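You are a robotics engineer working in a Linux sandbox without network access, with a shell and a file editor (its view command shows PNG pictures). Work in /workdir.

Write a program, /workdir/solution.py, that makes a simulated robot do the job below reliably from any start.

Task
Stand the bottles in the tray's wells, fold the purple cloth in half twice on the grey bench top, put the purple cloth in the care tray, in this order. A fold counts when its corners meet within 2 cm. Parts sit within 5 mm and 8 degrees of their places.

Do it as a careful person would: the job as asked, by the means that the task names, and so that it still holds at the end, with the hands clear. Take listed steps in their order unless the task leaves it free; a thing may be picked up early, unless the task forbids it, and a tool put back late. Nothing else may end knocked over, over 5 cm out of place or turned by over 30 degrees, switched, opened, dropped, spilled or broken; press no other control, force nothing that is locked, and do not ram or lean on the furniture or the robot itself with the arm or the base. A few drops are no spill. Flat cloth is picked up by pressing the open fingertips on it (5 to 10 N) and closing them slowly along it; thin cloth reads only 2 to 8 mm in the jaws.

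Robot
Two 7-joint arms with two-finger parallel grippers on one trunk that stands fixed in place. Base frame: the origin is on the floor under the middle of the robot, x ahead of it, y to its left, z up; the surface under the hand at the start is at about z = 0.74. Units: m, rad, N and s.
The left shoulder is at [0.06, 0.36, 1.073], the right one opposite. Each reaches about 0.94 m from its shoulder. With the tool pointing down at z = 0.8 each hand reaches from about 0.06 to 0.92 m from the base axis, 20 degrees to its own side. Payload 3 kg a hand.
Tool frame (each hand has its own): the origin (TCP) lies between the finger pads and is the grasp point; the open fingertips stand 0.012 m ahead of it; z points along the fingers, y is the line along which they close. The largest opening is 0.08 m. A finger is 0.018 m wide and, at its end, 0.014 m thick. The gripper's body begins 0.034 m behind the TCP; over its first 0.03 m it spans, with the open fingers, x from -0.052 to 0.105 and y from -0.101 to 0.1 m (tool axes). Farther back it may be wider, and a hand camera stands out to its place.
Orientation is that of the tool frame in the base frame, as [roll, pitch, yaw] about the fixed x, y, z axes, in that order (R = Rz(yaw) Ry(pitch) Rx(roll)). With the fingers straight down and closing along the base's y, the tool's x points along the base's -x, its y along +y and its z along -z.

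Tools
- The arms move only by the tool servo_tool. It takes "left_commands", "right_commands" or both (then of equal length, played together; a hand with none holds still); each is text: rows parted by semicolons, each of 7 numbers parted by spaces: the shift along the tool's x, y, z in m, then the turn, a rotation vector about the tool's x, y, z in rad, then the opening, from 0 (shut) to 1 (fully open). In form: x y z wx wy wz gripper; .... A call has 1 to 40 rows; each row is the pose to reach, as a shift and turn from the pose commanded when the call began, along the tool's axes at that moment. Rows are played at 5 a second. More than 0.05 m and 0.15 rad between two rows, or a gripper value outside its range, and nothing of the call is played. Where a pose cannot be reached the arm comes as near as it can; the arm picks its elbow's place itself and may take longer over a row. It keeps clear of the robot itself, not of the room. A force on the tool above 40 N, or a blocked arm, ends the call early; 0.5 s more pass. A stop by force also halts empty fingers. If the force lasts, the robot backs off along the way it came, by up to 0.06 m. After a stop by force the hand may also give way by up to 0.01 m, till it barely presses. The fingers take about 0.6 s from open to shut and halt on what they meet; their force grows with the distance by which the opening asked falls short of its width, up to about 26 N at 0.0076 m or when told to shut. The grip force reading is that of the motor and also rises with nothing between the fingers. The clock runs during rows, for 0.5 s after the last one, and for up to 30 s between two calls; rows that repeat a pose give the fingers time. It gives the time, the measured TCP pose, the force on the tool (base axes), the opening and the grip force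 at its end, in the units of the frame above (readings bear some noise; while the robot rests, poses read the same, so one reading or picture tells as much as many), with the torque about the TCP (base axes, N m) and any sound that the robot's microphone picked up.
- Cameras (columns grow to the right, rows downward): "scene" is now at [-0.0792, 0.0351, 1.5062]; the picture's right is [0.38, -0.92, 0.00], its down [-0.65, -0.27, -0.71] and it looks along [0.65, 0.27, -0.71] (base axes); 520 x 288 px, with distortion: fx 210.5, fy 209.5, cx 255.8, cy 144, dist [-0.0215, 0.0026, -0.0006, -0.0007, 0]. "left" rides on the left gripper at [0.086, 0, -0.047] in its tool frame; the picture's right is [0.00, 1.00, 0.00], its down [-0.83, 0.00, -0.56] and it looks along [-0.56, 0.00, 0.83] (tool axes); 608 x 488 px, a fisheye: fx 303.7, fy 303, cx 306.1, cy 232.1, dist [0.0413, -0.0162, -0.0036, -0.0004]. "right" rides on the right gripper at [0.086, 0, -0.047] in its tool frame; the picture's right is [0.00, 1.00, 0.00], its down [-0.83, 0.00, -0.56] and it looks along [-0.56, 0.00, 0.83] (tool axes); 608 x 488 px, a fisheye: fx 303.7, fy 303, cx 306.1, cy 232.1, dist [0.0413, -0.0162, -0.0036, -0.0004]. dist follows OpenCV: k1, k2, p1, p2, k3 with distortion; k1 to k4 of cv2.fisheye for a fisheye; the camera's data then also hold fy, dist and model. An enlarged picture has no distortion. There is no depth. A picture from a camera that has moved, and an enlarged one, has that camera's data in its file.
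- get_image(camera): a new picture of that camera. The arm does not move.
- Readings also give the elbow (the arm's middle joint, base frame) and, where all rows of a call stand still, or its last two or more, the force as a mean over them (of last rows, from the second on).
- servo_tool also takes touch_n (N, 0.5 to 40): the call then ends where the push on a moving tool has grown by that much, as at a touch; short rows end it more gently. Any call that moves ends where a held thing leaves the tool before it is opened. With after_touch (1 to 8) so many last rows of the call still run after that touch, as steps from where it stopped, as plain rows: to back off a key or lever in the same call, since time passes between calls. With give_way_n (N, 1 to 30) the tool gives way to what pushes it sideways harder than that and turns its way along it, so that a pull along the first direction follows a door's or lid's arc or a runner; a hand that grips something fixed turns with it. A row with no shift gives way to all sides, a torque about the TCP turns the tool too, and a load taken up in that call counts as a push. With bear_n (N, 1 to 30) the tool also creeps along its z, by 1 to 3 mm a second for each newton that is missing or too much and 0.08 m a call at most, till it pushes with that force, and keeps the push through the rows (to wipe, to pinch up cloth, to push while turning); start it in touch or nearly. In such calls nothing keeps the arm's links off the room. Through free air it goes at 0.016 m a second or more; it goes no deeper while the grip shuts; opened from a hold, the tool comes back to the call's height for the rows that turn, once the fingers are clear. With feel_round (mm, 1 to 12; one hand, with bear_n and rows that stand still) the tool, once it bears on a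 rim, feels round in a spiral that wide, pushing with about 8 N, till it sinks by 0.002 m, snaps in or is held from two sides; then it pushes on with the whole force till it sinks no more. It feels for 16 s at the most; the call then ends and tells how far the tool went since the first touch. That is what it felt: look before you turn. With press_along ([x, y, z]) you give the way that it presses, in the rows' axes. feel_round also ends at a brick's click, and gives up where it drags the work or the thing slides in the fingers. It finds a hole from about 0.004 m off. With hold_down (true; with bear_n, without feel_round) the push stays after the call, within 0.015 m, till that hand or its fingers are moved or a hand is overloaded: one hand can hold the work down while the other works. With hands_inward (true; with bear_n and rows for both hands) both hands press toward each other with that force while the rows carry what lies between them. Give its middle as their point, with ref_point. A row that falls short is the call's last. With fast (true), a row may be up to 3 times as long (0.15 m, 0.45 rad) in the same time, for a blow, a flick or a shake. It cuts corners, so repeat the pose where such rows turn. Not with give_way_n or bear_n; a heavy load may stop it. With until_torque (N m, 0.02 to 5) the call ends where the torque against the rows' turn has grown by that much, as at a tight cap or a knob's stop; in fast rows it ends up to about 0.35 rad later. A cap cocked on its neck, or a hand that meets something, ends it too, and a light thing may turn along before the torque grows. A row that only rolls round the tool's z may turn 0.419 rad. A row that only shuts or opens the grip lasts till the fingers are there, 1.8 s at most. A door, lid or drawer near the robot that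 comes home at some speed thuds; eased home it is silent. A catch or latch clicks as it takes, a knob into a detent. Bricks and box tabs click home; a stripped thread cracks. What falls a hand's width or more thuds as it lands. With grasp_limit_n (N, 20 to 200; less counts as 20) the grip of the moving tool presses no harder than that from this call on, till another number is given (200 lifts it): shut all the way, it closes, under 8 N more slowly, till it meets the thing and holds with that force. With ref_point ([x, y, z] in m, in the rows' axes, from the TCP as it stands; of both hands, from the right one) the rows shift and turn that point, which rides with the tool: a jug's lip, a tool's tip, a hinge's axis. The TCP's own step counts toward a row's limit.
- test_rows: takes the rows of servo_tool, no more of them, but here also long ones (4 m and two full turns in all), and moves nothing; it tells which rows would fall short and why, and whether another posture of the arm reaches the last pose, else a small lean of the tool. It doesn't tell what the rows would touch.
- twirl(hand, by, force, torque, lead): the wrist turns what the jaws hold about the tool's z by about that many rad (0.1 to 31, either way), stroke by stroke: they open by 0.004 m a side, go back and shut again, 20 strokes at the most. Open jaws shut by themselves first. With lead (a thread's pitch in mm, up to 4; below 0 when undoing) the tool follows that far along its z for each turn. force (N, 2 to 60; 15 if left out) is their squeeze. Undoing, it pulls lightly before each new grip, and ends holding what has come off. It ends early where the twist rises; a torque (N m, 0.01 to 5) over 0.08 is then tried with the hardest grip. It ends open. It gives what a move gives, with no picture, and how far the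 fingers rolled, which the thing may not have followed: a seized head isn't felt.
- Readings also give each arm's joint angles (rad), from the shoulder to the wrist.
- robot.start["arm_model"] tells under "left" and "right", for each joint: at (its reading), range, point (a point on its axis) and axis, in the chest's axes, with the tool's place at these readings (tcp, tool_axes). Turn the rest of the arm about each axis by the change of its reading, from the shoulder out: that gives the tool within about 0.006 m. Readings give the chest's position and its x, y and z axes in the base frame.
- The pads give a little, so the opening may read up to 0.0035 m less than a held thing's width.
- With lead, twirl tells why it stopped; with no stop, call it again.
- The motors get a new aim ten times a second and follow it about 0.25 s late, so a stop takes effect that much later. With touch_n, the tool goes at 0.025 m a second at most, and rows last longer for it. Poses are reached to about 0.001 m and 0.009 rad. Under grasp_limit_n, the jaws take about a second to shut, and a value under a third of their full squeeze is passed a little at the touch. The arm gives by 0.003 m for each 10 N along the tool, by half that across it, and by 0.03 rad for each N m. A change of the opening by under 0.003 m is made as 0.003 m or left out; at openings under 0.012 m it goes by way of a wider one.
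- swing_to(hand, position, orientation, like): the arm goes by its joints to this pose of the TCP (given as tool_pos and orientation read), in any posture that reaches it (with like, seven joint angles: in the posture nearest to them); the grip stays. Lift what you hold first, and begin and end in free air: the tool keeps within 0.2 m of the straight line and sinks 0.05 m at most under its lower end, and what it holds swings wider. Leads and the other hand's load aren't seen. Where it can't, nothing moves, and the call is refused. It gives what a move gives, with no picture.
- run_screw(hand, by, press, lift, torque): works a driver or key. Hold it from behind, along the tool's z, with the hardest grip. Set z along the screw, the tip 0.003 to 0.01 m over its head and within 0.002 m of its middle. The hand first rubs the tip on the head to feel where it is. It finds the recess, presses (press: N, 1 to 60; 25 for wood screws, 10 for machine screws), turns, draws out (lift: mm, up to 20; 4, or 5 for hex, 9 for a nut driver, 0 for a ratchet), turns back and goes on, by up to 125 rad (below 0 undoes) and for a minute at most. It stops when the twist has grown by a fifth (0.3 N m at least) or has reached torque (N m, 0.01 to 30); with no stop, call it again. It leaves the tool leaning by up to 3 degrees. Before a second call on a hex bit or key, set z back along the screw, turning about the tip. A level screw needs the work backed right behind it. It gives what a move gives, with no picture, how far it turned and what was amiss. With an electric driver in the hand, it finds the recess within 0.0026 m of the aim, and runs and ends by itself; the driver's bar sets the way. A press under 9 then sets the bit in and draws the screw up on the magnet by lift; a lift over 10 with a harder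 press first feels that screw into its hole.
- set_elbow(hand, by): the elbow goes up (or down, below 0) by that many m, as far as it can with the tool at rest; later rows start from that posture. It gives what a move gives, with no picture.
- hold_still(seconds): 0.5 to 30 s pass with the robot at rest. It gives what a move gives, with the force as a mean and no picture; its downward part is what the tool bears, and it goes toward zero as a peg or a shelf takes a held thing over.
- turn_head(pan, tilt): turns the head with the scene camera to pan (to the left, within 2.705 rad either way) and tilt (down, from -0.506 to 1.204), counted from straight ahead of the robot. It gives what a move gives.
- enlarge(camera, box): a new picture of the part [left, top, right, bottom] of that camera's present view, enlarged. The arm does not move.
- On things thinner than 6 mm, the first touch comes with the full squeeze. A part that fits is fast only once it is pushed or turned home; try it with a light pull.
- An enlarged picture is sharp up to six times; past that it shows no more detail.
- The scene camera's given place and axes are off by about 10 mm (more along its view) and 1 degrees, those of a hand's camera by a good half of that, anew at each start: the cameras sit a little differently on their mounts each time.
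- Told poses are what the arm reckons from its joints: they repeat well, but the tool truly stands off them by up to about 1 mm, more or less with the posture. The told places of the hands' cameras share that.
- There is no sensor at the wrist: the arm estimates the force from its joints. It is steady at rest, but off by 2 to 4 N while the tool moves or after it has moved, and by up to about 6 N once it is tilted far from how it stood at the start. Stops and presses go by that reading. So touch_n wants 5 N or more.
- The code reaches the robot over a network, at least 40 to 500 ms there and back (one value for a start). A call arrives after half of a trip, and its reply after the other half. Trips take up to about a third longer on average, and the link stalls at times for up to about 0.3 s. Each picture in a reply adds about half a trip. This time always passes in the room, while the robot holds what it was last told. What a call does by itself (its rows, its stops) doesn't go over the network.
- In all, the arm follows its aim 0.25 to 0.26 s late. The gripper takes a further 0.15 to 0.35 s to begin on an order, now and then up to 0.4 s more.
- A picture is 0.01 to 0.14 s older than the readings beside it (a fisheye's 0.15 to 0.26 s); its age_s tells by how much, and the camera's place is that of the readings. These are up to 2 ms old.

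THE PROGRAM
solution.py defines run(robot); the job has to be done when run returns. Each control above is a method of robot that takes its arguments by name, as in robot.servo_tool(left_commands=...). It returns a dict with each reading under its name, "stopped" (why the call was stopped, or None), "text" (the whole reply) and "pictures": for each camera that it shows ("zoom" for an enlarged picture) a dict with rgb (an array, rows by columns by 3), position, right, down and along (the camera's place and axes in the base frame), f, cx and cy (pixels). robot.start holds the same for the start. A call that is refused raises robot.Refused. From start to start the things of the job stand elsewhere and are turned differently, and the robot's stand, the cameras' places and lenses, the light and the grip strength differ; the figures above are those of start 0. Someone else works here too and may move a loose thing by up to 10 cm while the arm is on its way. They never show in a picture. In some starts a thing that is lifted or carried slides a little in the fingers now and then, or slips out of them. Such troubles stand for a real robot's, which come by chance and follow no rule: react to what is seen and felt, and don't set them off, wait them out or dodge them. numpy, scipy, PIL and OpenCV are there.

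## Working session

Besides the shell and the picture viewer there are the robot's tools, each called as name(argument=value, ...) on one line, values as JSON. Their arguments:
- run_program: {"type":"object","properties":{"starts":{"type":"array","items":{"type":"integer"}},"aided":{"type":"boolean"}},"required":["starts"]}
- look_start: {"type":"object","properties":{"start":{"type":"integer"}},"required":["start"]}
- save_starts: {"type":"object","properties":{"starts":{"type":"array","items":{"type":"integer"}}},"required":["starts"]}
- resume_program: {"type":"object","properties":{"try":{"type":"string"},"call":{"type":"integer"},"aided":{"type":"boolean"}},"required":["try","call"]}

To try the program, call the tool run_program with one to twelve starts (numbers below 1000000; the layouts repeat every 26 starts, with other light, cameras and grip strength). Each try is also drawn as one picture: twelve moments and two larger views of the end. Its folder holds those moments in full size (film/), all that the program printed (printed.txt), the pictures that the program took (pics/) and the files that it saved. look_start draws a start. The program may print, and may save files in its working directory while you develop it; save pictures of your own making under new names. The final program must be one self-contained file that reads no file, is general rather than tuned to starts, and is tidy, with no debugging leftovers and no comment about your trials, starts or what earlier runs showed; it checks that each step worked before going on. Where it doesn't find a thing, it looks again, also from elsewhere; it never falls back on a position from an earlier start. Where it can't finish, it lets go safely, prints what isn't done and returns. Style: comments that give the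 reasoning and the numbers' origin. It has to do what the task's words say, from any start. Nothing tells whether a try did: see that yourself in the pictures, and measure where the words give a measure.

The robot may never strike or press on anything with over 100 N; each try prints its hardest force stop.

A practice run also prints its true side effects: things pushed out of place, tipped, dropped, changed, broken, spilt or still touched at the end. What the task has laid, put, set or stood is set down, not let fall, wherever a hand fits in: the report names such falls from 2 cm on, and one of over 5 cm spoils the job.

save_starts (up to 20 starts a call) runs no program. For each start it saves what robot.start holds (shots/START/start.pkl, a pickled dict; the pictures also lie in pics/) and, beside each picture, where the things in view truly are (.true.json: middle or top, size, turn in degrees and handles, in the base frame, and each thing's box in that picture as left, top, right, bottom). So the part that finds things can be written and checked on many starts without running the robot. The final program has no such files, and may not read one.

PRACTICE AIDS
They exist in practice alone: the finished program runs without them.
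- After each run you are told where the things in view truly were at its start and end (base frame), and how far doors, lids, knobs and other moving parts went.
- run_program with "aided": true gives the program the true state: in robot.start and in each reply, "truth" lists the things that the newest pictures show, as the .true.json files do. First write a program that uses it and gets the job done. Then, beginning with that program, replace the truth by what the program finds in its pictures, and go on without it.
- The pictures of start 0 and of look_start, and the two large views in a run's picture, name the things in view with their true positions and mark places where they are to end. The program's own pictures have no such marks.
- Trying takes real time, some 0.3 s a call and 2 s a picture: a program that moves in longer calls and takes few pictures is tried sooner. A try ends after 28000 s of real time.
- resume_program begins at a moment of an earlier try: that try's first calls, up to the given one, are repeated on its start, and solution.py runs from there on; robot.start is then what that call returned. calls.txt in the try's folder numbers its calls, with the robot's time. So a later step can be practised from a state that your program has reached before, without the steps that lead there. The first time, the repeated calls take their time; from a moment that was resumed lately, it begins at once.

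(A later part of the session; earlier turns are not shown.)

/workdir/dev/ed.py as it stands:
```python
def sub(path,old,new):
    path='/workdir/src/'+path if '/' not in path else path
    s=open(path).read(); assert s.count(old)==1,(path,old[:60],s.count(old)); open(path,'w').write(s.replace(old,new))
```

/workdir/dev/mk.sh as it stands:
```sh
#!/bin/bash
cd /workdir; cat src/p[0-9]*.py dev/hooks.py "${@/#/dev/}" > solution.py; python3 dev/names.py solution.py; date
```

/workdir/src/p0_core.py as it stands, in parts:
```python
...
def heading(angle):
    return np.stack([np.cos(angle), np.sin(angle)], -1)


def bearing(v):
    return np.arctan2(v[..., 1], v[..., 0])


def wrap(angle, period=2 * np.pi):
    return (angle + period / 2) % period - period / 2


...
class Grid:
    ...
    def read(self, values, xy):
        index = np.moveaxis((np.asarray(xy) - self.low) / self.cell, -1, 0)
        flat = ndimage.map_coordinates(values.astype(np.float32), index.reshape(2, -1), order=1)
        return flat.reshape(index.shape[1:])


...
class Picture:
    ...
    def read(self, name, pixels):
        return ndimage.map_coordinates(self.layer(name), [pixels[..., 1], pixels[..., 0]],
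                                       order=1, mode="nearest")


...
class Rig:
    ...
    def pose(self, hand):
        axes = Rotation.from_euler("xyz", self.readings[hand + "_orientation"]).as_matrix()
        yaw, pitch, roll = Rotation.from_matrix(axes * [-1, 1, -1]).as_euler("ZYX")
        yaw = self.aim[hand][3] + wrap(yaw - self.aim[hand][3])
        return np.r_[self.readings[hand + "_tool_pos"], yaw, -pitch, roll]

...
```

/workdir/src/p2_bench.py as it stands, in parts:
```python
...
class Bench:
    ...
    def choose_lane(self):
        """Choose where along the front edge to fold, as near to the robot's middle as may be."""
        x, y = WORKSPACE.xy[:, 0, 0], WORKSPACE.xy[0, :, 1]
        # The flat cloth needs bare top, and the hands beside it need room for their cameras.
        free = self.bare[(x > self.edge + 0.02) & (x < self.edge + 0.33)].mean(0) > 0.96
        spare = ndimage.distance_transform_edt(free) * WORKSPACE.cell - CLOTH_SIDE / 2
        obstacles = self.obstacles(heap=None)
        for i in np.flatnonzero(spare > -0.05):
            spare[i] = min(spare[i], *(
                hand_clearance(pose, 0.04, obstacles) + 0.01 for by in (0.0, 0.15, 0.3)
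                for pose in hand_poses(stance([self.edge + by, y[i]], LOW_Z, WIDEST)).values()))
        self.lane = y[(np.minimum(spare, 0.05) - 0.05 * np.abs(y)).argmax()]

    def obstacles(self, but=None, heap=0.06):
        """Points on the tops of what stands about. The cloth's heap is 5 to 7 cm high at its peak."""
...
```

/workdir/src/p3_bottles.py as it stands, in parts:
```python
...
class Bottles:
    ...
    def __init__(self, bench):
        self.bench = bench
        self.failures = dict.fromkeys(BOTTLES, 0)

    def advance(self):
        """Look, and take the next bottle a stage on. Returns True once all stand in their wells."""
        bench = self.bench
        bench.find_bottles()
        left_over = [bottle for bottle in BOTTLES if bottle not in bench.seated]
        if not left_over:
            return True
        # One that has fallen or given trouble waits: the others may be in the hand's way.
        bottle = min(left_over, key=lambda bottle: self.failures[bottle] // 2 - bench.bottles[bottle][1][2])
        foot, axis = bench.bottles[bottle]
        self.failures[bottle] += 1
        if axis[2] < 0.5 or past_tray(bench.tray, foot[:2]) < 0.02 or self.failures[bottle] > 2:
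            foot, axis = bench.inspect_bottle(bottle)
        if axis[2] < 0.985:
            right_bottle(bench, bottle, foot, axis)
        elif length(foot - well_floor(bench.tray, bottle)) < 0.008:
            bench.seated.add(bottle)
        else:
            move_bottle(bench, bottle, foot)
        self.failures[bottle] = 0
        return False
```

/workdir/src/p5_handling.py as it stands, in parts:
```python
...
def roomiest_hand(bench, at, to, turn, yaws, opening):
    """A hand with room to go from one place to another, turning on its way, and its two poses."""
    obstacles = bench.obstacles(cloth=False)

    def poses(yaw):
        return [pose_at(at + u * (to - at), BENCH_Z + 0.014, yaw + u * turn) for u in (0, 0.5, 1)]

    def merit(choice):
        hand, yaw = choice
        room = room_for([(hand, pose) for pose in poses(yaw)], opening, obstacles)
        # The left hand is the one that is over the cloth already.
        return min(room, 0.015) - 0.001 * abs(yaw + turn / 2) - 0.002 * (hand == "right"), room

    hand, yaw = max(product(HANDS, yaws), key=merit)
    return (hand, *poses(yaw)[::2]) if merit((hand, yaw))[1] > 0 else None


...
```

```bash
cd /workdir && cat > tmp/e.py <<'EOF'
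exec(open('/workdir/dev/ed.py').read())
import re
for f in ('p5_handling.py','p6_folding.py','p2_bench.py'):
    s=open('/workdir/src/'+f).read().replace('obstacles(cloth=False)','obstacles(heap=None)'); open('/workdir/src/'+f,'w').write(s)
s=open('/workdir/src/p3_bottles.py').read().replace('        self.failures[bottle] = 0\n','').replace('self.failures','self.goes'); open('/workdir/src/p3_bottles.py','w').write(s)
EOF
python3 tmp/e.py; sed -n 278,302p src/p3_bottles.py; cat src/p4_outline.py src/p5_handling.py
```

```text
    def __init__(self, bench):
        self.bench = bench
        self.goes = dict.fromkeys(BOTTLES, 0)

    def advance(self):
        """Look, and take the next bottle a stage on. Returns True once all stand in their wells."""
        bench = self.bench
        bench.find_bottles()
        left_over = [bottle for bottle in BOTTLES if bottle not in bench.seated]
        if not left_over:
            return True
        # One that has fallen or given trouble waits: the others may be in the hand's way.
        bottle = min(left_over, key=lambda bottle: self.goes[bottle] // 2 - bench.bottles[bottle][1][2])
        foot, axis = bench.bottles[bottle]
        self.goes[bottle] += 1
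        if axis[2] < 0.5 or past_tray(bench.tray, foot[:2]) < 0.02 or self.goes[bottle] > 2:
            foot, axis = bench.inspect_bottle(bottle)
        if axis[2] < 0.985:
            right_bottle(bench, bottle, foot, axis)
        elif length(foot - well_floor(bench.tray, bottle)) < 0.008:
            bench.seated.add(bottle)
        else:
            move_bottle(bench, bottle, foot)
        return False


# ------------------------------------------------------------------------------ the cloth's outline

CLOTH_SIDE = 0.29           # measured from corner to corner on the cloth lying flat

# A point of the outline, and how likely it is one of the cloth's own four corners.
Tip = namedtuple("Tip", "index xy trust")


def enclosed(polygon):
    """A polygon's area; below zero if it runs clockwise."""
    return (across(polygon) * np.roll(polygon, -1, 0)).sum() / 2


def cloth_mask(picture, grid, z):
    """The cells of a level grid that show cloth, and those that the picture shows at all."""
    points = at_height(grid.xy, z)
    seen = picture.sees(points)
    return ndimage.binary_opening(seen & (purple(picture, picture.project(points)) > 0.5)), seen


class Outline:
    """The cloth seen from above: points 1 mm apart, anticlockwise round it."""

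    def __init__(self, picture, middle, z):
        grid = Grid(middle - 0.30, middle + 0.30, 0.001)
        mask, seen = cloth_mask(picture, grid, z)
        mask = ndimage.binary_fill_holes(largest_patch(mask))
        self.area = mask.sum() * grid.cell**2
        if self.area < 0.05 * CLOTH_SIDE**2:
            raise Setback("the cloth is not where it was seen")
        self.grid, self.picture = grid, picture
        self.depth = ndimage.distance_transform_edt(mask) * grid.cell
        self.whole = not (ndimage.binary_dilation(mask, iterations=3) & ~seen).any()
        self.middle = grid.xy[mask].mean(0)
        contour = max(cv2.findContours(mask.astype(np.uint8), cv2.RETR_EXTERNAL,
                                       cv2.CHAIN_APPROX_NONE)[0], key=len)[:, 0, ::-1]
        points = ndimage.gaussian_filter1d(grid.place(contour), 1.5, axis=0, mode="wrap")
        if enclosed(points) < 0:
            points = points[::-1]
        steps = np.cumsum(length(points - np.roll(points, 1, 0)))
        even = np.arange(0, steps[-1], 0.001)
        self.points = np.stack([np.interp(even, steps, axis, period=steps[-1])
                                for axis in points.T], 1)

    def deepest(self, xy, within):
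        """The place near xy that lies farthest inside the outline."""
        depth = np.where(length(self.grid.xy - xy) <= within, self.depth, -1)
        return self.grid.place(np.unravel_index(depth.argmax(), depth.shape))

    def angles(self, first, last):
        """At each point, the inner angle between the stretches so many mm before and after it."""
        before, after = (np.roll(self.points, sign * last, 0) - np.roll(self.points, sign * first, 0)
                         for sign in (1, -1))
        return (bearing(before) - bearing(after)) % (2 * np.pi)

    def tips(self):
        """The outline's points. A true corner is square both near its tip and farther off."""
        bend = self.angles(0, 16)
        sharpest = (bend == ndimage.minimum_filter1d(bend, 41, mode="wrap")) & (bend < 2.7)
        # Blur rounds off the last 5 mm of a corner.
        misfit = ((self.angles(5, 18) - 1.6) / 0.28)**2 + ((self.angles(5, 38) - 1.57) / 0.30)**2
        return [Tip(i, self.points[i], 0.1 + 0.7 * np.exp(-misfit[i] / 2))
                for i in np.flatnonzero(sharpest)]

    def is_hem(self, first, second):
        """Whether the outline runs from one corner to the next as a whole, straight hem."""
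        count = (second.index - first.index) % len(self.points)
        chord = second.xy - first.xy
        aside = (np.roll(self.points, -first.index, 0)[:count] - first.xy) @ across(unit(chord))
        return (min(first.trust, second.trust) > 0.25 and abs(length(chord) - CLOTH_SIDE + 0.008) < 0.019
                and np.abs(aside).max(initial=0) < 0.02)

    def near_hem(self):
        """The left and right corner of a whole hem that faces the robot, or None."""
        for left, right in permutations(self.tips(), 2):
            if abs(turn_of(left.xy, right.xy)) < 0.5 and self.is_hem(left, right):
                return np.array([left.xy, right.xy])
        return None

    def near_corners(self):
        """The left and right end of a side that faces the robot squarely.

        They are taken from the sides that meet there, as the very corners may droop.
        """
        x, y = self.points[self.points[:, 0] < self.points[:, 0].min() + 0.03].T
        return np.array([[np.median(x[np.argsort(np.abs(y - end + inward))[:30]]), end]
                         for end, inward in ((y.max(), 0.03), (y.min(), -0.03))])

    def quad(self):
        """The four points of the outline that span the most area, anticlockwise."""
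        hull = cv2.convexHull(self.points.astype(np.float32))[:, 0].astype(float)
        best = (0.0, None)
        for a in hull:
            # With a and c as a diagonal, the other two lie farthest from it on either side.
            aside = across(hull - a) @ (hull - a).T
            c = np.ptp(aside, axis=1).argmax()
            if np.ptp(aside[c]) > best[0]:
                best = (np.ptp(aside[c]), [a, hull[aside[c].argmin()], hull[c], hull[aside[c].argmax()]])
        return np.array(best[1])

    def corners_from(self, direction):
        """The quad's corners, anticlockwise from the one that lies most in this direction."""
        quad = self.quad()
        return np.roll(quad, -(unit(quad - quad.mean(0)) @ heading(direction)).argmax(), 0)

    def is_folded(self, times, leeway):
        """Whether this is the outline of the cloth halved once or twice, with its corners together.

        Rolled creases and blur add 6 mm to a neat fold's outline. Layers that are out of line
        add about half as much as their corners are apart, and a second fold adds to the first.
        """
        short, long = sorted(cv2.minAreaRect(self.points.astype(np.float32))[1])
        extra = np.array([short - CLOTH_SIDE / 2, long - CLOTH_SIDE / times]) - 0.006
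        return (np.abs(extra).max() < 0.022 and extra[times - 1] < 0.0025 + 0.003 * times + leeway
                and self.area > 0.86 * short * long)


def turn_of(left, right):
    """How far the line between two places is turned from lying straight across the robot's front."""
    return wrap(bearing(left - right) - np.pi / 2)


# ------------------------------------------------------------------------------ handling cloth

NARROWEST, WIDEST = 0.118, 0.25     # spans: the hands all but touch; a whole hem between them
LOW_Z = BENCH_Z + 0.024             # the tips pass 1 cm over cloth that lies on the bench
HANG_Z = 1.10                       # a cloth held near a corner hangs clear of the bench
OVERHANG = 0.015                    # this much cloth stands out level past the edge; 0.025 droops
EDGE_TILT = 0.6                     # tilted so far, the lower finger gets under the overhang
ANY_YAW = np.arange(-4, 4, 0.4)
PINCH_OPENING = 0.028               # so narrow a pinch takes the top layer only


def stance(xy, z, span, turn=0.0, tilt=0.0):
    """Both hands side by side about a middle. With a tilt, the fingers point away from the robot."""
    return np.array([xy[0], xy[1], z, span, turn, tilt])


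def hand_poses(stance):
    """The hands' poses in a stance: cameras outward, jaws closing across the line between them."""
    z, span, turn, tilt = stance[2:]
    # Close together, or one behind the other, the wrists have to lean apart to clear each other.
    lean = np.clip(0.2 + 0.1 * abs(turn) - 2.0 * (span - 0.12), 0.0, 0.3)
    out = span / 2 * across(heading(turn))
    return {hand: np.array([*(stance[:2] + SIDE[hand] * out), z, turn - SIDE[hand] * np.pi / 2,
                            lean, SIDE[hand] * tilt]) for hand in HANDS}


def stance_on(left, right, z, tilt=0.0):
    return stance((left + right) / 2, z, length(left - right), turn_of(left, right), tilt)


def present_stance(rig):
    left, right = (rig.aim[hand] for hand in HANDS)
    return stance_on(left[:2], right[:2], (left[2] + right[2]) / 2, left[5])


def through(*stances):
    return {hand: [hand_poses(s)[hand] for s in stances] for hand in HANDS}


def take_stance(rig, goal):
    """Bring both hands into a stance: turn them while they are well apart, then close in."""
    apart = raised(goal, CRUISE_Z + 0.03) + [0, 0, 0, 0.12, 0, 0]
    routes = through(apart, raised(goal, max(goal[2], 0.86)), goal)
    rig.move_hands({hand: [raised(rig.aim[hand], max(rig.aim[hand][2], CRUISE_Z))] + routes[hand]
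                    for hand in HANDS})


def holds_cloth(rig, hand):
    """Empty jaws shut to 0.0002 or less; one layer keeps them 0.0009 apart."""
    return rig.width(hand) > 0.0006


def press(rig, *hands):
    """Lower the fingertips, hand by hand, till they bear on the cloth under them."""
    for hand in hands:
        pose = rig.aim[hand]
        rig.play({hand: [(raised(pose, z), rig.opening[hand])
                         for z in np.arange(pose[2], BENCH_Z + 0.0104, -0.0015)]}, touch_n=5)


def pinch(rig, *hands):
    """Press the open fingertips on the cloth and close them slowly along it."""
    empty = hands
    for opening in (PINCH_OPENING, 0.04):
        rig.grip({hand: opening for hand in empty})
        press(rig, *empty)
        rig.play({hand: [(rig.aim[hand], share * opening)
                         for share in np.r_[1, np.linspace(1, 0, 8), 0]] for hand in empty}, bear_n=7)
        rig.grip({hand: 0.0 for hand in empty})
        empty = [hand for hand in hands if not holds_cloth(rig, hand)]
        if not empty:
            return
        rig.move_hands({hand: [raised(rig.aim[hand], LOW_Z)] for hand in empty})
    if len(empty) == len(hands):
        raise Setback("the fingers got no cloth")


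def slide(rig, goals):
    """Press on the cloth and slide it over the bench, which is smoother than the pads."""
    press(rig, *goals)
    tracks = rig.legs({hand: [raised(goal, rig.aim[hand][2])] for hand, goal in goals.items()},
                      speed=0.09, turn=0.11)
    rig.play({hand: [(rig.aim[hand], rig.opening[hand])] + track + track[-1:]
              for hand, track in tracks.items()}, bear_n=4)
    rig.move_hands({hand: [shifted(rig.aim[hand], 0.047 * UP)] for hand in goals}, speed=0.12)


def let_go_of_cloth(rig, *hands):
    rig.grip({hand: 0.04 for hand in hands})
    rig.move_hands({hand: [shifted(rig.aim[hand], [0, 0, 0.08])] for hand in hands}, speed=0.12)


def room_for(poses, opening, obstacles):
    """The least that any of these (hand, pose) has to spare, in reach or in clearance."""
    return min(min(reach_left(hand, pose) - 0.01, hand_clearance(pose, opening, obstacles))
               for hand, pose in poses)


def roomiest_hand(bench, at, to, turn, yaws, opening):
    """A hand with room to go from one place to another, turning on its way, and its two poses."""
    obstacles = bench.obstacles(heap=None)

    def poses(yaw):
        return [pose_at(at + u * (to - at), BENCH_Z + 0.014, yaw + u * turn) for u in (0, 0.5, 1)]

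    def merit(choice):
        hand, yaw = choice
        room = room_for([(hand, pose) for pose in poses(yaw)], opening, obstacles)
        # The left hand is the one that is over the cloth already.
        return min(room, 0.015) - 0.001 * abs(yaw + turn / 2) - 0.002 * (hand == "right"), room

    hand, yaw = max(product(HANDS, yaws), key=merit)
    return (hand, *poses(yaw)[::2]) if merit((hand, yaw))[1] > 0 else None


def shove(bench, at, to, turn, closing=None):
    """Slide and turn the cloth with one wide-open hand, its jaws along a given bearing or any."""
    rig = bench.rig
    yaws = ANY_YAW if closing is None else closing + np.pi * np.arange(-2.5, 3)
    plan = roomiest_hand(bench, at, to, turn, yaws, FULL_OPENING)
    if plan is None:
        raise Setback("there is no room for a hand on the cloth")
    hand, start, goal = plan
    rig.park(OTHER[hand])
    rig.opening[hand] = FULL_OPENING
    rig.travel(hand, raised(start, LOW_Z + 0.004))
    slide(rig, {hand: goal})


def fetch(bench, outline):
    """Lift the cloth out of the tray, or out of a tight spot, and lay it on the clear strip."""
    rig, lane = bench.rig, np.array([bench.edge + 0.16, bench.lane])
    places = [outline.deepest(outline.middle + by * unit(lane - outline.middle), 0.02)
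              for by in (0.0, 0.03, 0.06, 0.09)]
    plan = next(filter(None, (roomiest_hand(bench, at, at, 0.0, ANY_YAW, 0.04) for at in places)), None)
    if plan is None:
        raise Setback("no hand can get at the cloth")
    hand, start, _ = plan
    rig.park(OTHER[hand])
    rig.opening[hand] = PINCH_OPENING
    rig.travel(hand, raised(start, LOW_Z + 0.012))
    pinch(rig, hand)
    rig.move(hand, within_reach(hand, raised(start, HANG_Z)), pose_at(lane - [0.04, 0], HANG_Z),
             pose_at(lane - [0.04, 0], 0.96), pose_at(lane + [0.08, 0], LOW_Z + 0.02), speed=0.16)
    let_go_of_cloth(rig, hand)


def take_overhang(bench, ready):
    """Take cloth that overhangs the bench's edge by its two faces, which leaves it unmarked.

    From these poses over the cloth the hands tilt. The lower finger goes down in front of the
    cloth, in under it and up to the edge; it stays there while the upper one shuts on it.
    """
    rig = bench.rig
    poses = {hand: np.r_[pose[:5], SIDE[hand] * EDGE_TILT] for hand, pose in ready.items()}
    closing = np.array([np.cos(EDGE_TILT), 0, np.sin(EDGE_TILT)])

    def lower_tip_at(pose, ahead, up, opening=FULL_OPENING):
        tips = [bench.edge + ahead, pose[1], BENCH_Z + up] + opening / 2 * closing
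        return np.r_[tips - FINGERTIP * tool_axes(pose)[:, 2], pose[3:]]

    def along(*places):
        return {hand: [lower_tip_at(pose, *place) for place in places] for hand, pose in poses.items()}

    def withdraw():
        rig.move_hands({hand: [shifted(rig.aim[hand], [0.01, 0, 0.05]), pose]
                        for hand, pose in ready.items()}, speed=0.12)

    for hand, pose in ready.items():
        rig.swing(hand, pose_at([0.45, pose[1] + 0.12 * SIDE[hand]], 0.98, pose[3]), ELBOW_OUT)
    rig.opening.update({hand: FULL_OPENING for hand in poses})
    rig.move_hands({hand: [pose] for hand, pose in ready.items()})
    try:
        rig.move_hands(along((-0.034, 0.02)), speed=0.16)
        rig.move_hands(along((-0.034, -0.028), (-0.003, -0.028), (-0.002, 0.004)), speed=0.06)
    except Setback:
        withdraw()
        raise
    # The jaws lag behind their order by about a row more than the arm does.
    openings = np.r_[np.linspace(FULL_OPENING, 0, 11), 0, 0]
    stopped = rig.play({hand: [(lower_tip_at(pose, -0.002, 0.004, before), opening)
                               for before, opening in zip(openings, openings[1:])]
                        for hand, pose in poses.items()})
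    rig.grip({hand: 0.0 for hand in poses})
    if stopped or not all(holds_cloth(rig, hand) for hand in poses):
        rig.grip({hand: 0.015 for hand in poses})
        rig.move_hands(along((-0.03, 0.005, 0.015)), speed=0.1)
        withdraw()
        raise Setback("the fingers missed the overhanging cloth")
    rig.move_hands({hand: [shifted(rig.aim[hand], [0, 0, 0.02])] for hand in poses}, speed=0.1)


def stretch(rig):
    """Part the hands till the cloth between them is taut. Returns a span just short of that."""
    goal = present_stance(rig)
    goal[3] = WIDEST
    rig.play(rig.legs(through(goal), speed=0.05), touch_n=5)
    return max(present_stance(rig)[3] - 0.006, NARROWEST)


def draw(bench, span):
    """Hang the held cloth in front of the bench and draw it on over the edge, like a tablecloth.

    The edge strokes out its folds, and the corners that hung lowest come to lie nearest.
    """
    def ahead(by, z):
        return stance([bench.edge + by, bench.lane], z, span)

    bench.rig.move_hands(through(ahead(-0.04, HANG_Z - 0.02)))
    bench.rig.move_hands(through(ahead(-0.04, 0.93), ahead(0.10, 0.80), ahead(0.30, LOW_Z + 0.004)),
                         speed=0.16)
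```

```bash
cd /workdir && cat src/p6_folding.py; grep -B12 -A6 "fell short" runs/060_start29/log.txt | cut -c1-200 | head -40; grep -n SHORT runs/060_start29/log.txt | cut -c1-300
```

```text
# ------------------------------------------------------------------------------ spreading

PINCH_INSET = 0.042         # a pinch on a hem leaves a lasting kink; 3 cm inside both hems, none


def pinch_choices(bench, outline):
    """Stances for pinching two of the outline's tips, likeliest to open the cloth first.

    Held by two neighbouring corners it hangs flat. Held anywhere else it still comes out
    wider, with corners showing for the next go.
    """
    tips = [tip for tip in outline.tips() if tip.xy[0] > bench.edge - 0.01]
    inside = {tip.index: outline.deepest(tip.xy, PINCH_INSET) for tip in tips}
    choices = []
    for left, right in permutations(tips, 2):
        choice = stance_on(inside[left.index], inside[right.index], LOW_Z + 0.004)
        if abs(choice[4]) <= np.pi / 2:
            apart = length(left.xy - right.xy)
            neighbours = (1.5 if outline.is_hem(left, right) or outline.is_hem(right, left) else
                          0.2 if apart > CLOTH_SIDE + 0.02 else 1.0)
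            merit = ((left.trust * right.trust * neighbours + 0.2 * min(apart, CLOTH_SIDE))
                     * (0.02 + ramp(choice[3], NARROWEST - 0.04, NARROWEST - 0.01)))
            choice[3] = max(choice[3], NARROWEST)
            choices.append((merit, choice))
    return ranked(choices)


def plan_spreading(bench, outline, shoved):
    """The move that best opens the cloth out, or first brings it within both hands' reach."""
    obstacles = bench.obstacles(heap=None)
    choices = pinch_choices(bench, outline)
    able = [room_for(hand_poses(raised(choice, BENCH_Z + 0.014)).items(), PINCH_OPENING, obstacles)
            > 0.004 and min(pose[0] for pose in hand_poses(choice).values()) > bench.edge + 0.025
            for choice in choices]
    overhangs = outline.points[:, 0].min() < bench.edge + 0.002
    if any(able) and (shoved or able[0] and not overhangs):
        return spread, choices[able.index(True)]
    at = outline.deepest(outline.middle, 0.05)
    to, turn = ((at + [0.08, 0], 0.0) if overhangs else
                (np.array([bench.edge + 0.19, bench.lane]), -choices[0][4] if choices else 0.0))
    if shoved and not overhangs or roomiest_hand(bench, at, to, turn, ANY_YAW, FULL_OPENING) is None:
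        return fetch, outline
    return shove, at, to, turn


def spread(bench, choice):
    """Pinch the cloth in two places, hang it out between the hands and draw it onto the bench."""
    rig = bench.rig
    rig.opening.update({hand: PINCH_OPENING for hand in HANDS})
    take_stance(rig, choice)
    pinch(rig, *HANDS)
    hanging = stance([bench.edge + 0.12, bench.lane], HANG_Z, min(choice[3], WIDEST - 0.02))
    lifted = raised(choice, 0.95)
    rig.move_hands(through(*(lifted + u * (hanging - lifted) for u in np.linspace(0, 1, 4))))
    rig.raise_elbows(*HANDS)
    draw(bench, stretch(rig))
    let_go_of_cloth(rig, *HANDS)


# ------------------------------------------------------------------------------ folding

APEX_Z = BENCH_Z + 0.143    # half of the cloth hangs from the hands; a crease does not roll later
GRIP_INSET = 0.021          # from a corner along its hem, so that the whole pad is on cloth


def lies_ready(corners, x, lane, slack=0.005):
    return np.abs(corners[:, 0] - x).max() < slack and abs(corners[:, 1].mean() - lane) < 0.02


def pull_hem_to_edge(bench, hem):
    """Pull the flat cloth by its near corners till they overhang. Pushed, it would pleat."""
    inward = -across(unit(hem[0] - hem[1]))
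    start = stance_on(*(hem + 0.045 * inward), LOW_Z)
    start[3] -= 0.05
    bench.rig.opening.update({hand: 0.0 for hand in HANDS})
    take_stance(bench.rig, start)
    slide(bench.rig, hand_poses(stance([bench.edge - OVERHANG + 0.045, bench.lane], LOW_Z, start[3])))


def take_corners(bench, corners):
    """Take two overhanging corners. Returns how far the cloth reaches into each hand's jaws."""
    spare = np.clip(np.ptp(corners[:, 1]) - NARROWEST, 0, 2 * GRIP_INSET)
    inset = min(0.7 * spare, GRIP_INSET)        # on a narrow end, the left one gets the more
    span = max(np.ptp(corners[:, 1]) - spare, NARROWEST)
    ready = stance([bench.edge + 0.08, corners[0, 1] - inset - span / 2], 0.85, span)
    take_overhang(bench, hand_poses(ready))
    return bench.edge + 0.002 - corners[:, 0]


def see_corner(rig, hand, expected, direction):
    """The lying cloth's corner on a hand's side: its farthest point in a diagonal direction.

    Low down the fingers may hide it; then it is taken to be where it was last seen.
    """
    grid = Grid(expected - 0.05, expected + 0.05, 0.001)
    picture = rig.look_closely(hand, cube(at_height(expected, BENCH_Z), [0.055, 0.055, 0.005]))
    mask, seen = cloth_mask(picture, grid, BENCH_Z + 0.002)
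    places = grid.xy[mask]
    if len(places) > 200:
        corner = places[np.argsort(places @ direction)[-6:]].mean(0)
        if np.abs(corner - expected).max() < 0.045 and grid.read(seen, corner + 0.004 * direction):
            return corner
    return expected


def lay_over(bench, targets, flaps, insets):
    """Carry the held corners over the cloth and lay them on the two opposite ones.

    Each hand's camera sees its target on the way, just before the end and once more before
    letting go, since the lower layer creeps as the fold rolls over it.
    """
    rig = bench.rig
    start = present_stance(rig)
    way = np.sign(targets[0, 0] - start[0])

    def landing():
        places = targets - np.c_[way * flaps, insets * [1, -1]]
        goal = stance_on(*places, LOW_Z)
        goal[3] = start[3]
        return goal

    def look():
        if not all(holds_cloth(rig, hand) for hand in HANDS):
            raise Setback("the cloth slipped out of the fingers")
        return np.array([see_corner(rig, hand, target, np.array([way, SIDE[hand]]))
                         for hand, target in zip(HANDS, targets)])

    def part_way(share, z):
        return raised(start + share * (landing() - start), z)

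    apex, rising = APEX_Z, [part_way(0.22, 0.83)]
    for _ in range(3):
        rig.move_hands(through(*rising, part_way(0.5, apex)), speed=0.12)
        targets = look()
        rig.move_hands(through(part_way(0.75, 0.83), part_way(0.94, 0.785)), speed=0.1)
        targets = look()
        rig.move_hands(through(landing()), speed=0.05)
        before, targets = targets, look()
        creep = way * (targets - before)[:, 0]
        if creep.max() < 0.005:
            break
        # The upper layer was too short and dragged the lower: peel it back and lift more of it.
        apex, rising = apex + 0.7 * creep.max(), [part_way(0.8, 0.83)]
    let_go_of_cloth(rig, *HANDS)


def fold_sheet(bench, hem):
    """Hang the cloth by this hem, draw it flat, and fold it back toward the robot."""
    rig = bench.rig
    flaps = take_corners(bench, hem)
    rig.move_hands(through(stance([bench.edge + 0.10, bench.lane], HANG_Z - 0.03, present_stance(rig)[3])))
    draw(bench, stretch(rig))
    near = present_stance(rig)[0] - CLOTH_SIDE + flaps
    targets = np.c_[near, bench.lane + CLOTH_SIDE / 2 * np.array([1, -1])]
    # Let go low, the flap that stood in the jaws falls on ahead: its length and 6 mm more.
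    lay_over(bench, targets, flaps + 0.006, np.full(2, GRIP_INSET))


def fold_strip(bench, corners):
    """Fold the strip's overhanging end onto its far end. Corners run from the near left one."""
    flaps = take_corners(bench, corners[:2])
    held = np.array([bench.rig.aim[hand][1] for hand in HANDS])
    # This end is laid 3 mm too far: going into the tray, the upper layers slip back by 6.
    lay_over(bench, corners[:1:-1], flaps + 0.001, np.abs(corners[:2, 1] - held))


# ------------------------------------------------------------------------------ stowing

CORNER_OVERHANG = 0.022     # a corner is narrow, so it may stand out farther than a hem


def plan_stowing(bench, flap):
    """Poses that trail the hanging quarter into the compartment along one of its diagonals.

    It is best laid the same face up and with the fingers tilted as they took it: bent any
    other way, the clamped layers shift on each other. The hand leads away from the bottles.
    """
    middle, obstacles = on_tray(bench.tray, COMPARTMENT), bench.obstacles(heap=None)
    half = 0.108                # of the quarter's diagonal
    choices = []
    for diagonal, face, turns, (tilt, height), lean in product(
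            ([1, -1], [-1, -1]), (1, -1), (-1, 0), ((0.45, 0.044), (0.3, 0.032), (0.0, 0.03)),
            (0.0, 0.25, -0.25)):
        way = unit(on_tray(bench.tray, diagonal) - bench.tray[:2])
        yaw = bearing(way) % (2 * np.pi) + face * np.pi / 2 + turns * 2 * np.pi
        end = half - flap - 0.4 * height
        # The lowest corner touches down with the hand under way, so that it can't tuck under.
        poses = [np.r_[at_height(middle + along * way, TRAY_FLOOR_Z + up), yaw, lean, face * share * tilt]
                 for along, up, share in ((-half - 0.005, 2 * half + 0.005, 0.0),
                                          (end - 0.02, height + 0.016, 1.0), (end, height, 1.0))]
        reach = min(reach_left("left", pose) for pose in (raised(poses[0], 1.07), *poses))
        gap = min(hand_clearance(pose, 0.03, obstacles) for pose in poses)
        liking = face + tilt - 2 * abs(lean) - 0.05 * abs(yaw)
        choices.append((min(reach - 0.005, gap - 0.002, 0) + 0.001 * liking, poses))
    return ranked(choices)[0]


def stow(bench, corner):
    """Carry the folded cloth by its four corners, so that they can't part, into the tray."""
    rig = bench.rig
    route = plan_stowing(bench, bench.edge + 0.002 - corner[0])
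    ready = pose_at([bench.edge + 0.08, corner[1]], 0.85, -np.pi / 2)
    take_overhang(bench, {"left": ready})
    rig.move("left", raised(ready, 0.97), speed=0.12)
    # At this height the hanging cloth passes over the bottles.
    rig.move("left", raised(rig.aim["left"], 1.07), raised(route[0], 1.07), speed=0.16)
    if not holds_cloth(rig, "left"):
        raise Setback("the cloth slipped out of the fingers")
    rig.move("left", *route, speed=0.09)
    let_go_of_cloth(rig, "left")


# ------------------------------------------------------------------------------ the cloth step

class Cloth:
    """How far the cloth has got. Every move starts from a fresh look at it."""

    def __init__(self, bench):
        self.bench = bench
        self.place = None
        self.folds = 0
        self.loose = 0.0            # once folded: the bearing from its middle to its corners
        self.last = None            # the move that was last begun
        self.leeway = 0.0           # a doubtful fold is done over, but less readily each time

    def view(self):
        """The whole outline from straight above, after a wider search if it has been moved."""
        rig, z = self.bench.rig, ground(self.bench.tray, self.place) + 0.003
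        for distance in (0.36 if self.folds else 0.44, 0.48, 0.52):
            pose = within_reach("left", pose_to_view(at_height(self.place, z), distance, 0.0, -0.26))
            rig.move_hands({hand: [raised(rig.aim[hand], max(rig.aim[hand][2], CRUISE_Z)), goal]
                            for hand, goal in zip(HANDS, (pose, PARK["right"]))})
            rig.unwind(*HANDS)
            rig.raise_elbows(*HANDS)
            picture = rig.look_closely("left", cube(at_height(self.place, z), [0.24, 0.24, 0]))
            try:
                outline = Outline(picture, self.place, z)
            except Setback:
                self.place = self.bench.find_cloth()
                continue
            self.place = (outline.points.min(0) + outline.points.max(0)) / 2
            if outline.whole:
                return outline
        raise Setback("the cloth can't be seen whole")

    def advance(self):
        """Look, and make the next move. Returns True once the cloth lies folded in the tray."""
        bench = self.bench
        if self.place is None:
            self.place = bench.find_cloth()
            bench.choose_lane()
        outline = self.view()
        if self.folds and not outline.is_folded(self.folds, self.leeway):
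            self.folds, self.leeway = 0, min(self.leeway + 0.001, 0.003)
        beyond = past_compartment(bench.tray, outline.points)
        if self.folds == 2 and beyond.max() < 0.003:
            return True
        if np.mean(beyond < 0) > 0.15:
            self.folds = 0
            self.make(fetch, outline)
        else:
            (self.open_out, self.halve_strip, self.put_away)[self.folds](outline)
        return False

    def make(self, move, *how):
        """Make a move that leaves the cloth on the clear strip."""
        self.last, self.place = move, np.array([self.bench.edge + 0.15, self.bench.lane])
        move(self.bench, *how)

    def open_out(self, outline):
        bench = self.bench
        hem, ends = outline.near_hem(), outline.near_corners()
        if (self.last is pull_hem_to_edge and lies_ready(ends, bench.edge - OVERHANG, bench.lane, 0.01)
                and np.ptp(ends[:, 1]) > CLOTH_SIDE - 0.03):
            self.make(fold_sheet, ends)
            self.folds, self.loose = 1, np.pi
        elif (hem is not None and hem[:, 0].min() > bench.edge + 0.002 and not outline.is_folded(1, 0.02)
              and self.last not in (fold_sheet, fold_strip)):
            self.make(pull_hem_to_edge, hem)
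        else:
            self.make(*plan_spreading(bench, outline, self.last is shove))

    def halve_strip(self, outline):
        """Turn the strip till its loose side is on the left and one end overhangs; fold it."""
        bench = self.bench
        corners = outline.corners_from(self.loose + 1.1)
        along = unit(corners[2:].mean(0) - corners[:2].mean(0))
        if along[0] > 0.98:
            corners[:2] = outline.near_corners()
        x, y = bench.edge - OVERHANG, bench.lane
        if lies_ready(corners[:2], x, y):
            self.make(fold_strip, corners)
            self.folds, self.loose = 2, np.pi / 4
            bench.find_tray()
            return
        turn = -turn_of(*corners[:2]) if along[0] > 0.98 else -bearing(along)
        # Swung round too near the edge, its corners would sweep over it and droop.
        inside, beyond = (CLOTH_SIDE / 2, 0.03) if abs(turn) > 0.3 else (0.09, 0.0)
        self.make(shove, corners[:2].mean(0) + inside * along, np.array([x + inside + beyond, y]),
                  turn, bearing(along))
        self.loose = np.pi / 2

    def put_away(self, outline):
        """Turn the quarter till its four corners overhang, pointing at the robot; stow it."""
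        bench = self.bench
        corners = outline.corners_from(self.loose)
        along = unit(corners[2] - corners[0])
        x, y = bench.edge - CORNER_OVERHANG, bench.lane
        if lies_ready(corners[:1], x, y) and abs(bearing(along)) < 0.1:
            self.folds = 0          # if it drops on the way, it is folded afresh
            self.make(stow, corners[0])
            self.folds, self.place = 2, on_tray(bench.tray, COMPARTMENT)
            return
        beyond = 0.02 if abs(bearing(along)) > 0.3 else 0.0
        self.make(shove, corners[0] + 0.095 * along, np.array([x + 0.095 + beyond, y]),
                  -bearing(along), bearing(across(along)))
        self.loose = np.pi
  #381 t=729.7 l p=[0.4001, 0.5804, 1.0998] F=[0.8, 1.2, -2.1] w=0.0 q=[0.5, -0.8, -0.9, 2.4, -0.6, 1.3, -0.0]   
  #382 swing_to t=731.7 left [-0.171, -0.494, -0.363, 2.459, -0.185, 1.152, -0.419]
relay_place (oil) -> [ 0.676 -0.048]
CAN left True [ 0.779  0.308  0.762 -1.5    0.     0.   ] [ 0.625 -0.096  0.92  -2.385 -1.573  0.   ]
plan_righting (oil, [0.784 0.229 0.758], [-0.071  0.997 -0.002]) -> (left, [ 0.779  0.308  0.762 -1.5    0.     0.   ], [ 0.676 -0.048  0.819 -2.385 -1.573  0.   ], 0.0100)
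  #384 t=736.8 l p=[0.7784, 0.3077, 0.832] F=[0.6, 3.0, -3.1] w=0.0437 q=[0.1, 0.8, -0.1, 1.5, 0.1, 0.9, -1.5]   
  #385 t=738.4 l p=[0.7783, 0.3073, 0.7622] F=[-0.6, 2.2, -0.5] w=0.0437 q=[0.1, 1.0, -0.0, 1.4, 0.1, 0.8, -1.5]   
  #386 t=739.8 l p=[0.7783, 0.3073, 0.7623] F=[-0.6, 2.2, -0.3] w=0.0191 q=[0.1, 1.0, -0.0, 1.4, 0.1, 0.8, -1.5]   
  #387 t=748.0 l p=[0.6759, -0.0477, 0.8312] F=[1.3, 3.4, -1.0] w=0.0187 q=[1.2, 1.3, -0.6, 1.1, -1.0, 1.3, -0.9]   
  #388 set_elbow t=749.3 left [1.04, 1.246, -0.279, 1.126, -1.288, 1.482, -0.813]
  #389 t=754.3 l p=[0.676, -0.0485, 0.8309] F=[0.5, 3.3, -1.1] w=0.0187 q=[1.0, 1.2, -0.3, 1.1, -1.3, 1.5, -0.8]   
  #390 t=757.9 l p=[0.6756, -0.0476, 0.8307] F=[1.1, 0.9, -2.5] w=0.0187 q=[1.0, 1.3, -0.3, 1.1, -1.3, 1.5, -0.8]   
SETBACK a hand fell short of its pose #390
  #391 t=759.4 l p=[0.6759, -0.0473, 0.8174] F=[1.7, 1.3, 1.6] w=0.0187 q=[1.0, 1.3, -0.3, 1.1, -1.3, 1.5, -0.8] {'touch_n': 6.0} stopped in row 4 (left hand): the force on the tool changed by as much
  #392 t=760.6 l p=[0.6759, -0.0473, 0.8173] F=[1.5, 0.9, 0.9] w=0.0429 q=[1.0, 1.3, -0.3, 1.1, -1.3, 1.5, -0.8]   
  #393 t=762.2 l p=[0.625, -0.096, 0.8168] F=[1.8, 4.0, -0.4] w=0.0429 q=[1.1, 1.3, -0.2, 1.0, -1.2, 1.6, -0.8]   
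  #394 t=763.2 l p=[0.6251, -0.0959, 0.8168] F=[1.9, 4.0, -0.5] w=0.0429 q=[1.1, 1.3, -0.2, 1.0, -1.2, 1.6, -0.8]   
  #394 t=763.2 r p=[0.4014, -0.5808, 1.1009] F=[3.0, 2.8, 0.1] w=0.0441 q=[-0.2, -0.5, -0.4, 2.5, -0.2, 1.1, -0.4]   
  #395 t=765.0 l p=[0.6253, -0.0955, 1.0001] F=[0.1, 2.7, -2.3] w=0.0429 q=[1.2, 0.9, -0.3, 1.3, -1.3, 1.6, -1.0]   
```

```bash
cd /workdir && cat > tmp/e.py <<'EOF'
exec(open('/workdir/dev/ed.py').read())
sub('p0_core.py','''        yaw = self.aim[hand][3] + wrap(yaw - self.aim[hand][3])
''','''        if abs(pitch) > 1.3:
            # With the fingers level, yaw and roll are one and the same turn.
            yaw, roll = bearing(axes[:, 1]) - np.pi / 2, 0.0
            pitch = -np.arctan2(axes[:2, 2] @ heading(yaw), -axes[2, 2])
        yaw = self.aim[hand][3] + wrap(yaw - self.aim[hand][3])
''')
EOF
python3 tmp/e.py; cat dev/e10.py; dev/mk.sh h2.py e10.py; ls runs | sed 's/.*_start//' | sort -n | uniq | tr '\n' ' '
```

```text
_run=run
watch("held_bottle","spot_bottle",'best_fit','plan_righting','set_in_well','fetch','stands_in_well')
_cl=Bench.choose_lane
def cl(self): _cl(self); log('LANE',self.edge,self.lane,self.tray)
Bench.choose_lane=cl
_lgs=let_go_safely
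def let_go_safely(bench):
    import sys
    log('SETBACK',sys.exc_info()[1],f'#{bench.rig.robot.n}'); _lgs(bench)
_cr=carrying_route
def carrying_route(bench,hand,bottle,a,b):
    r=_cr(bench,hand,bottle,a,b); log('CARRY',hand,bottle.name,np.round(1000*(r[:,2]-bottle.grip_height-BENCH_Z)).astype(int).tolist()); return r
def run(robot):
    _run(Spy(robot))
_cf=Rig.can_follow
def cf(self,hand,poses):
    r=_cf(self,hand,poses); log('CAN',hand,r,poses[3],poses[-2]); return r
Rig.can_follow=cf
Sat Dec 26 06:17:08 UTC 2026
0 1 2 3 4 5 9 10 11 12 15 17 21 22 27 28 29 30 31 32 33 34 35 36 37 38 39 40 47 48 
```

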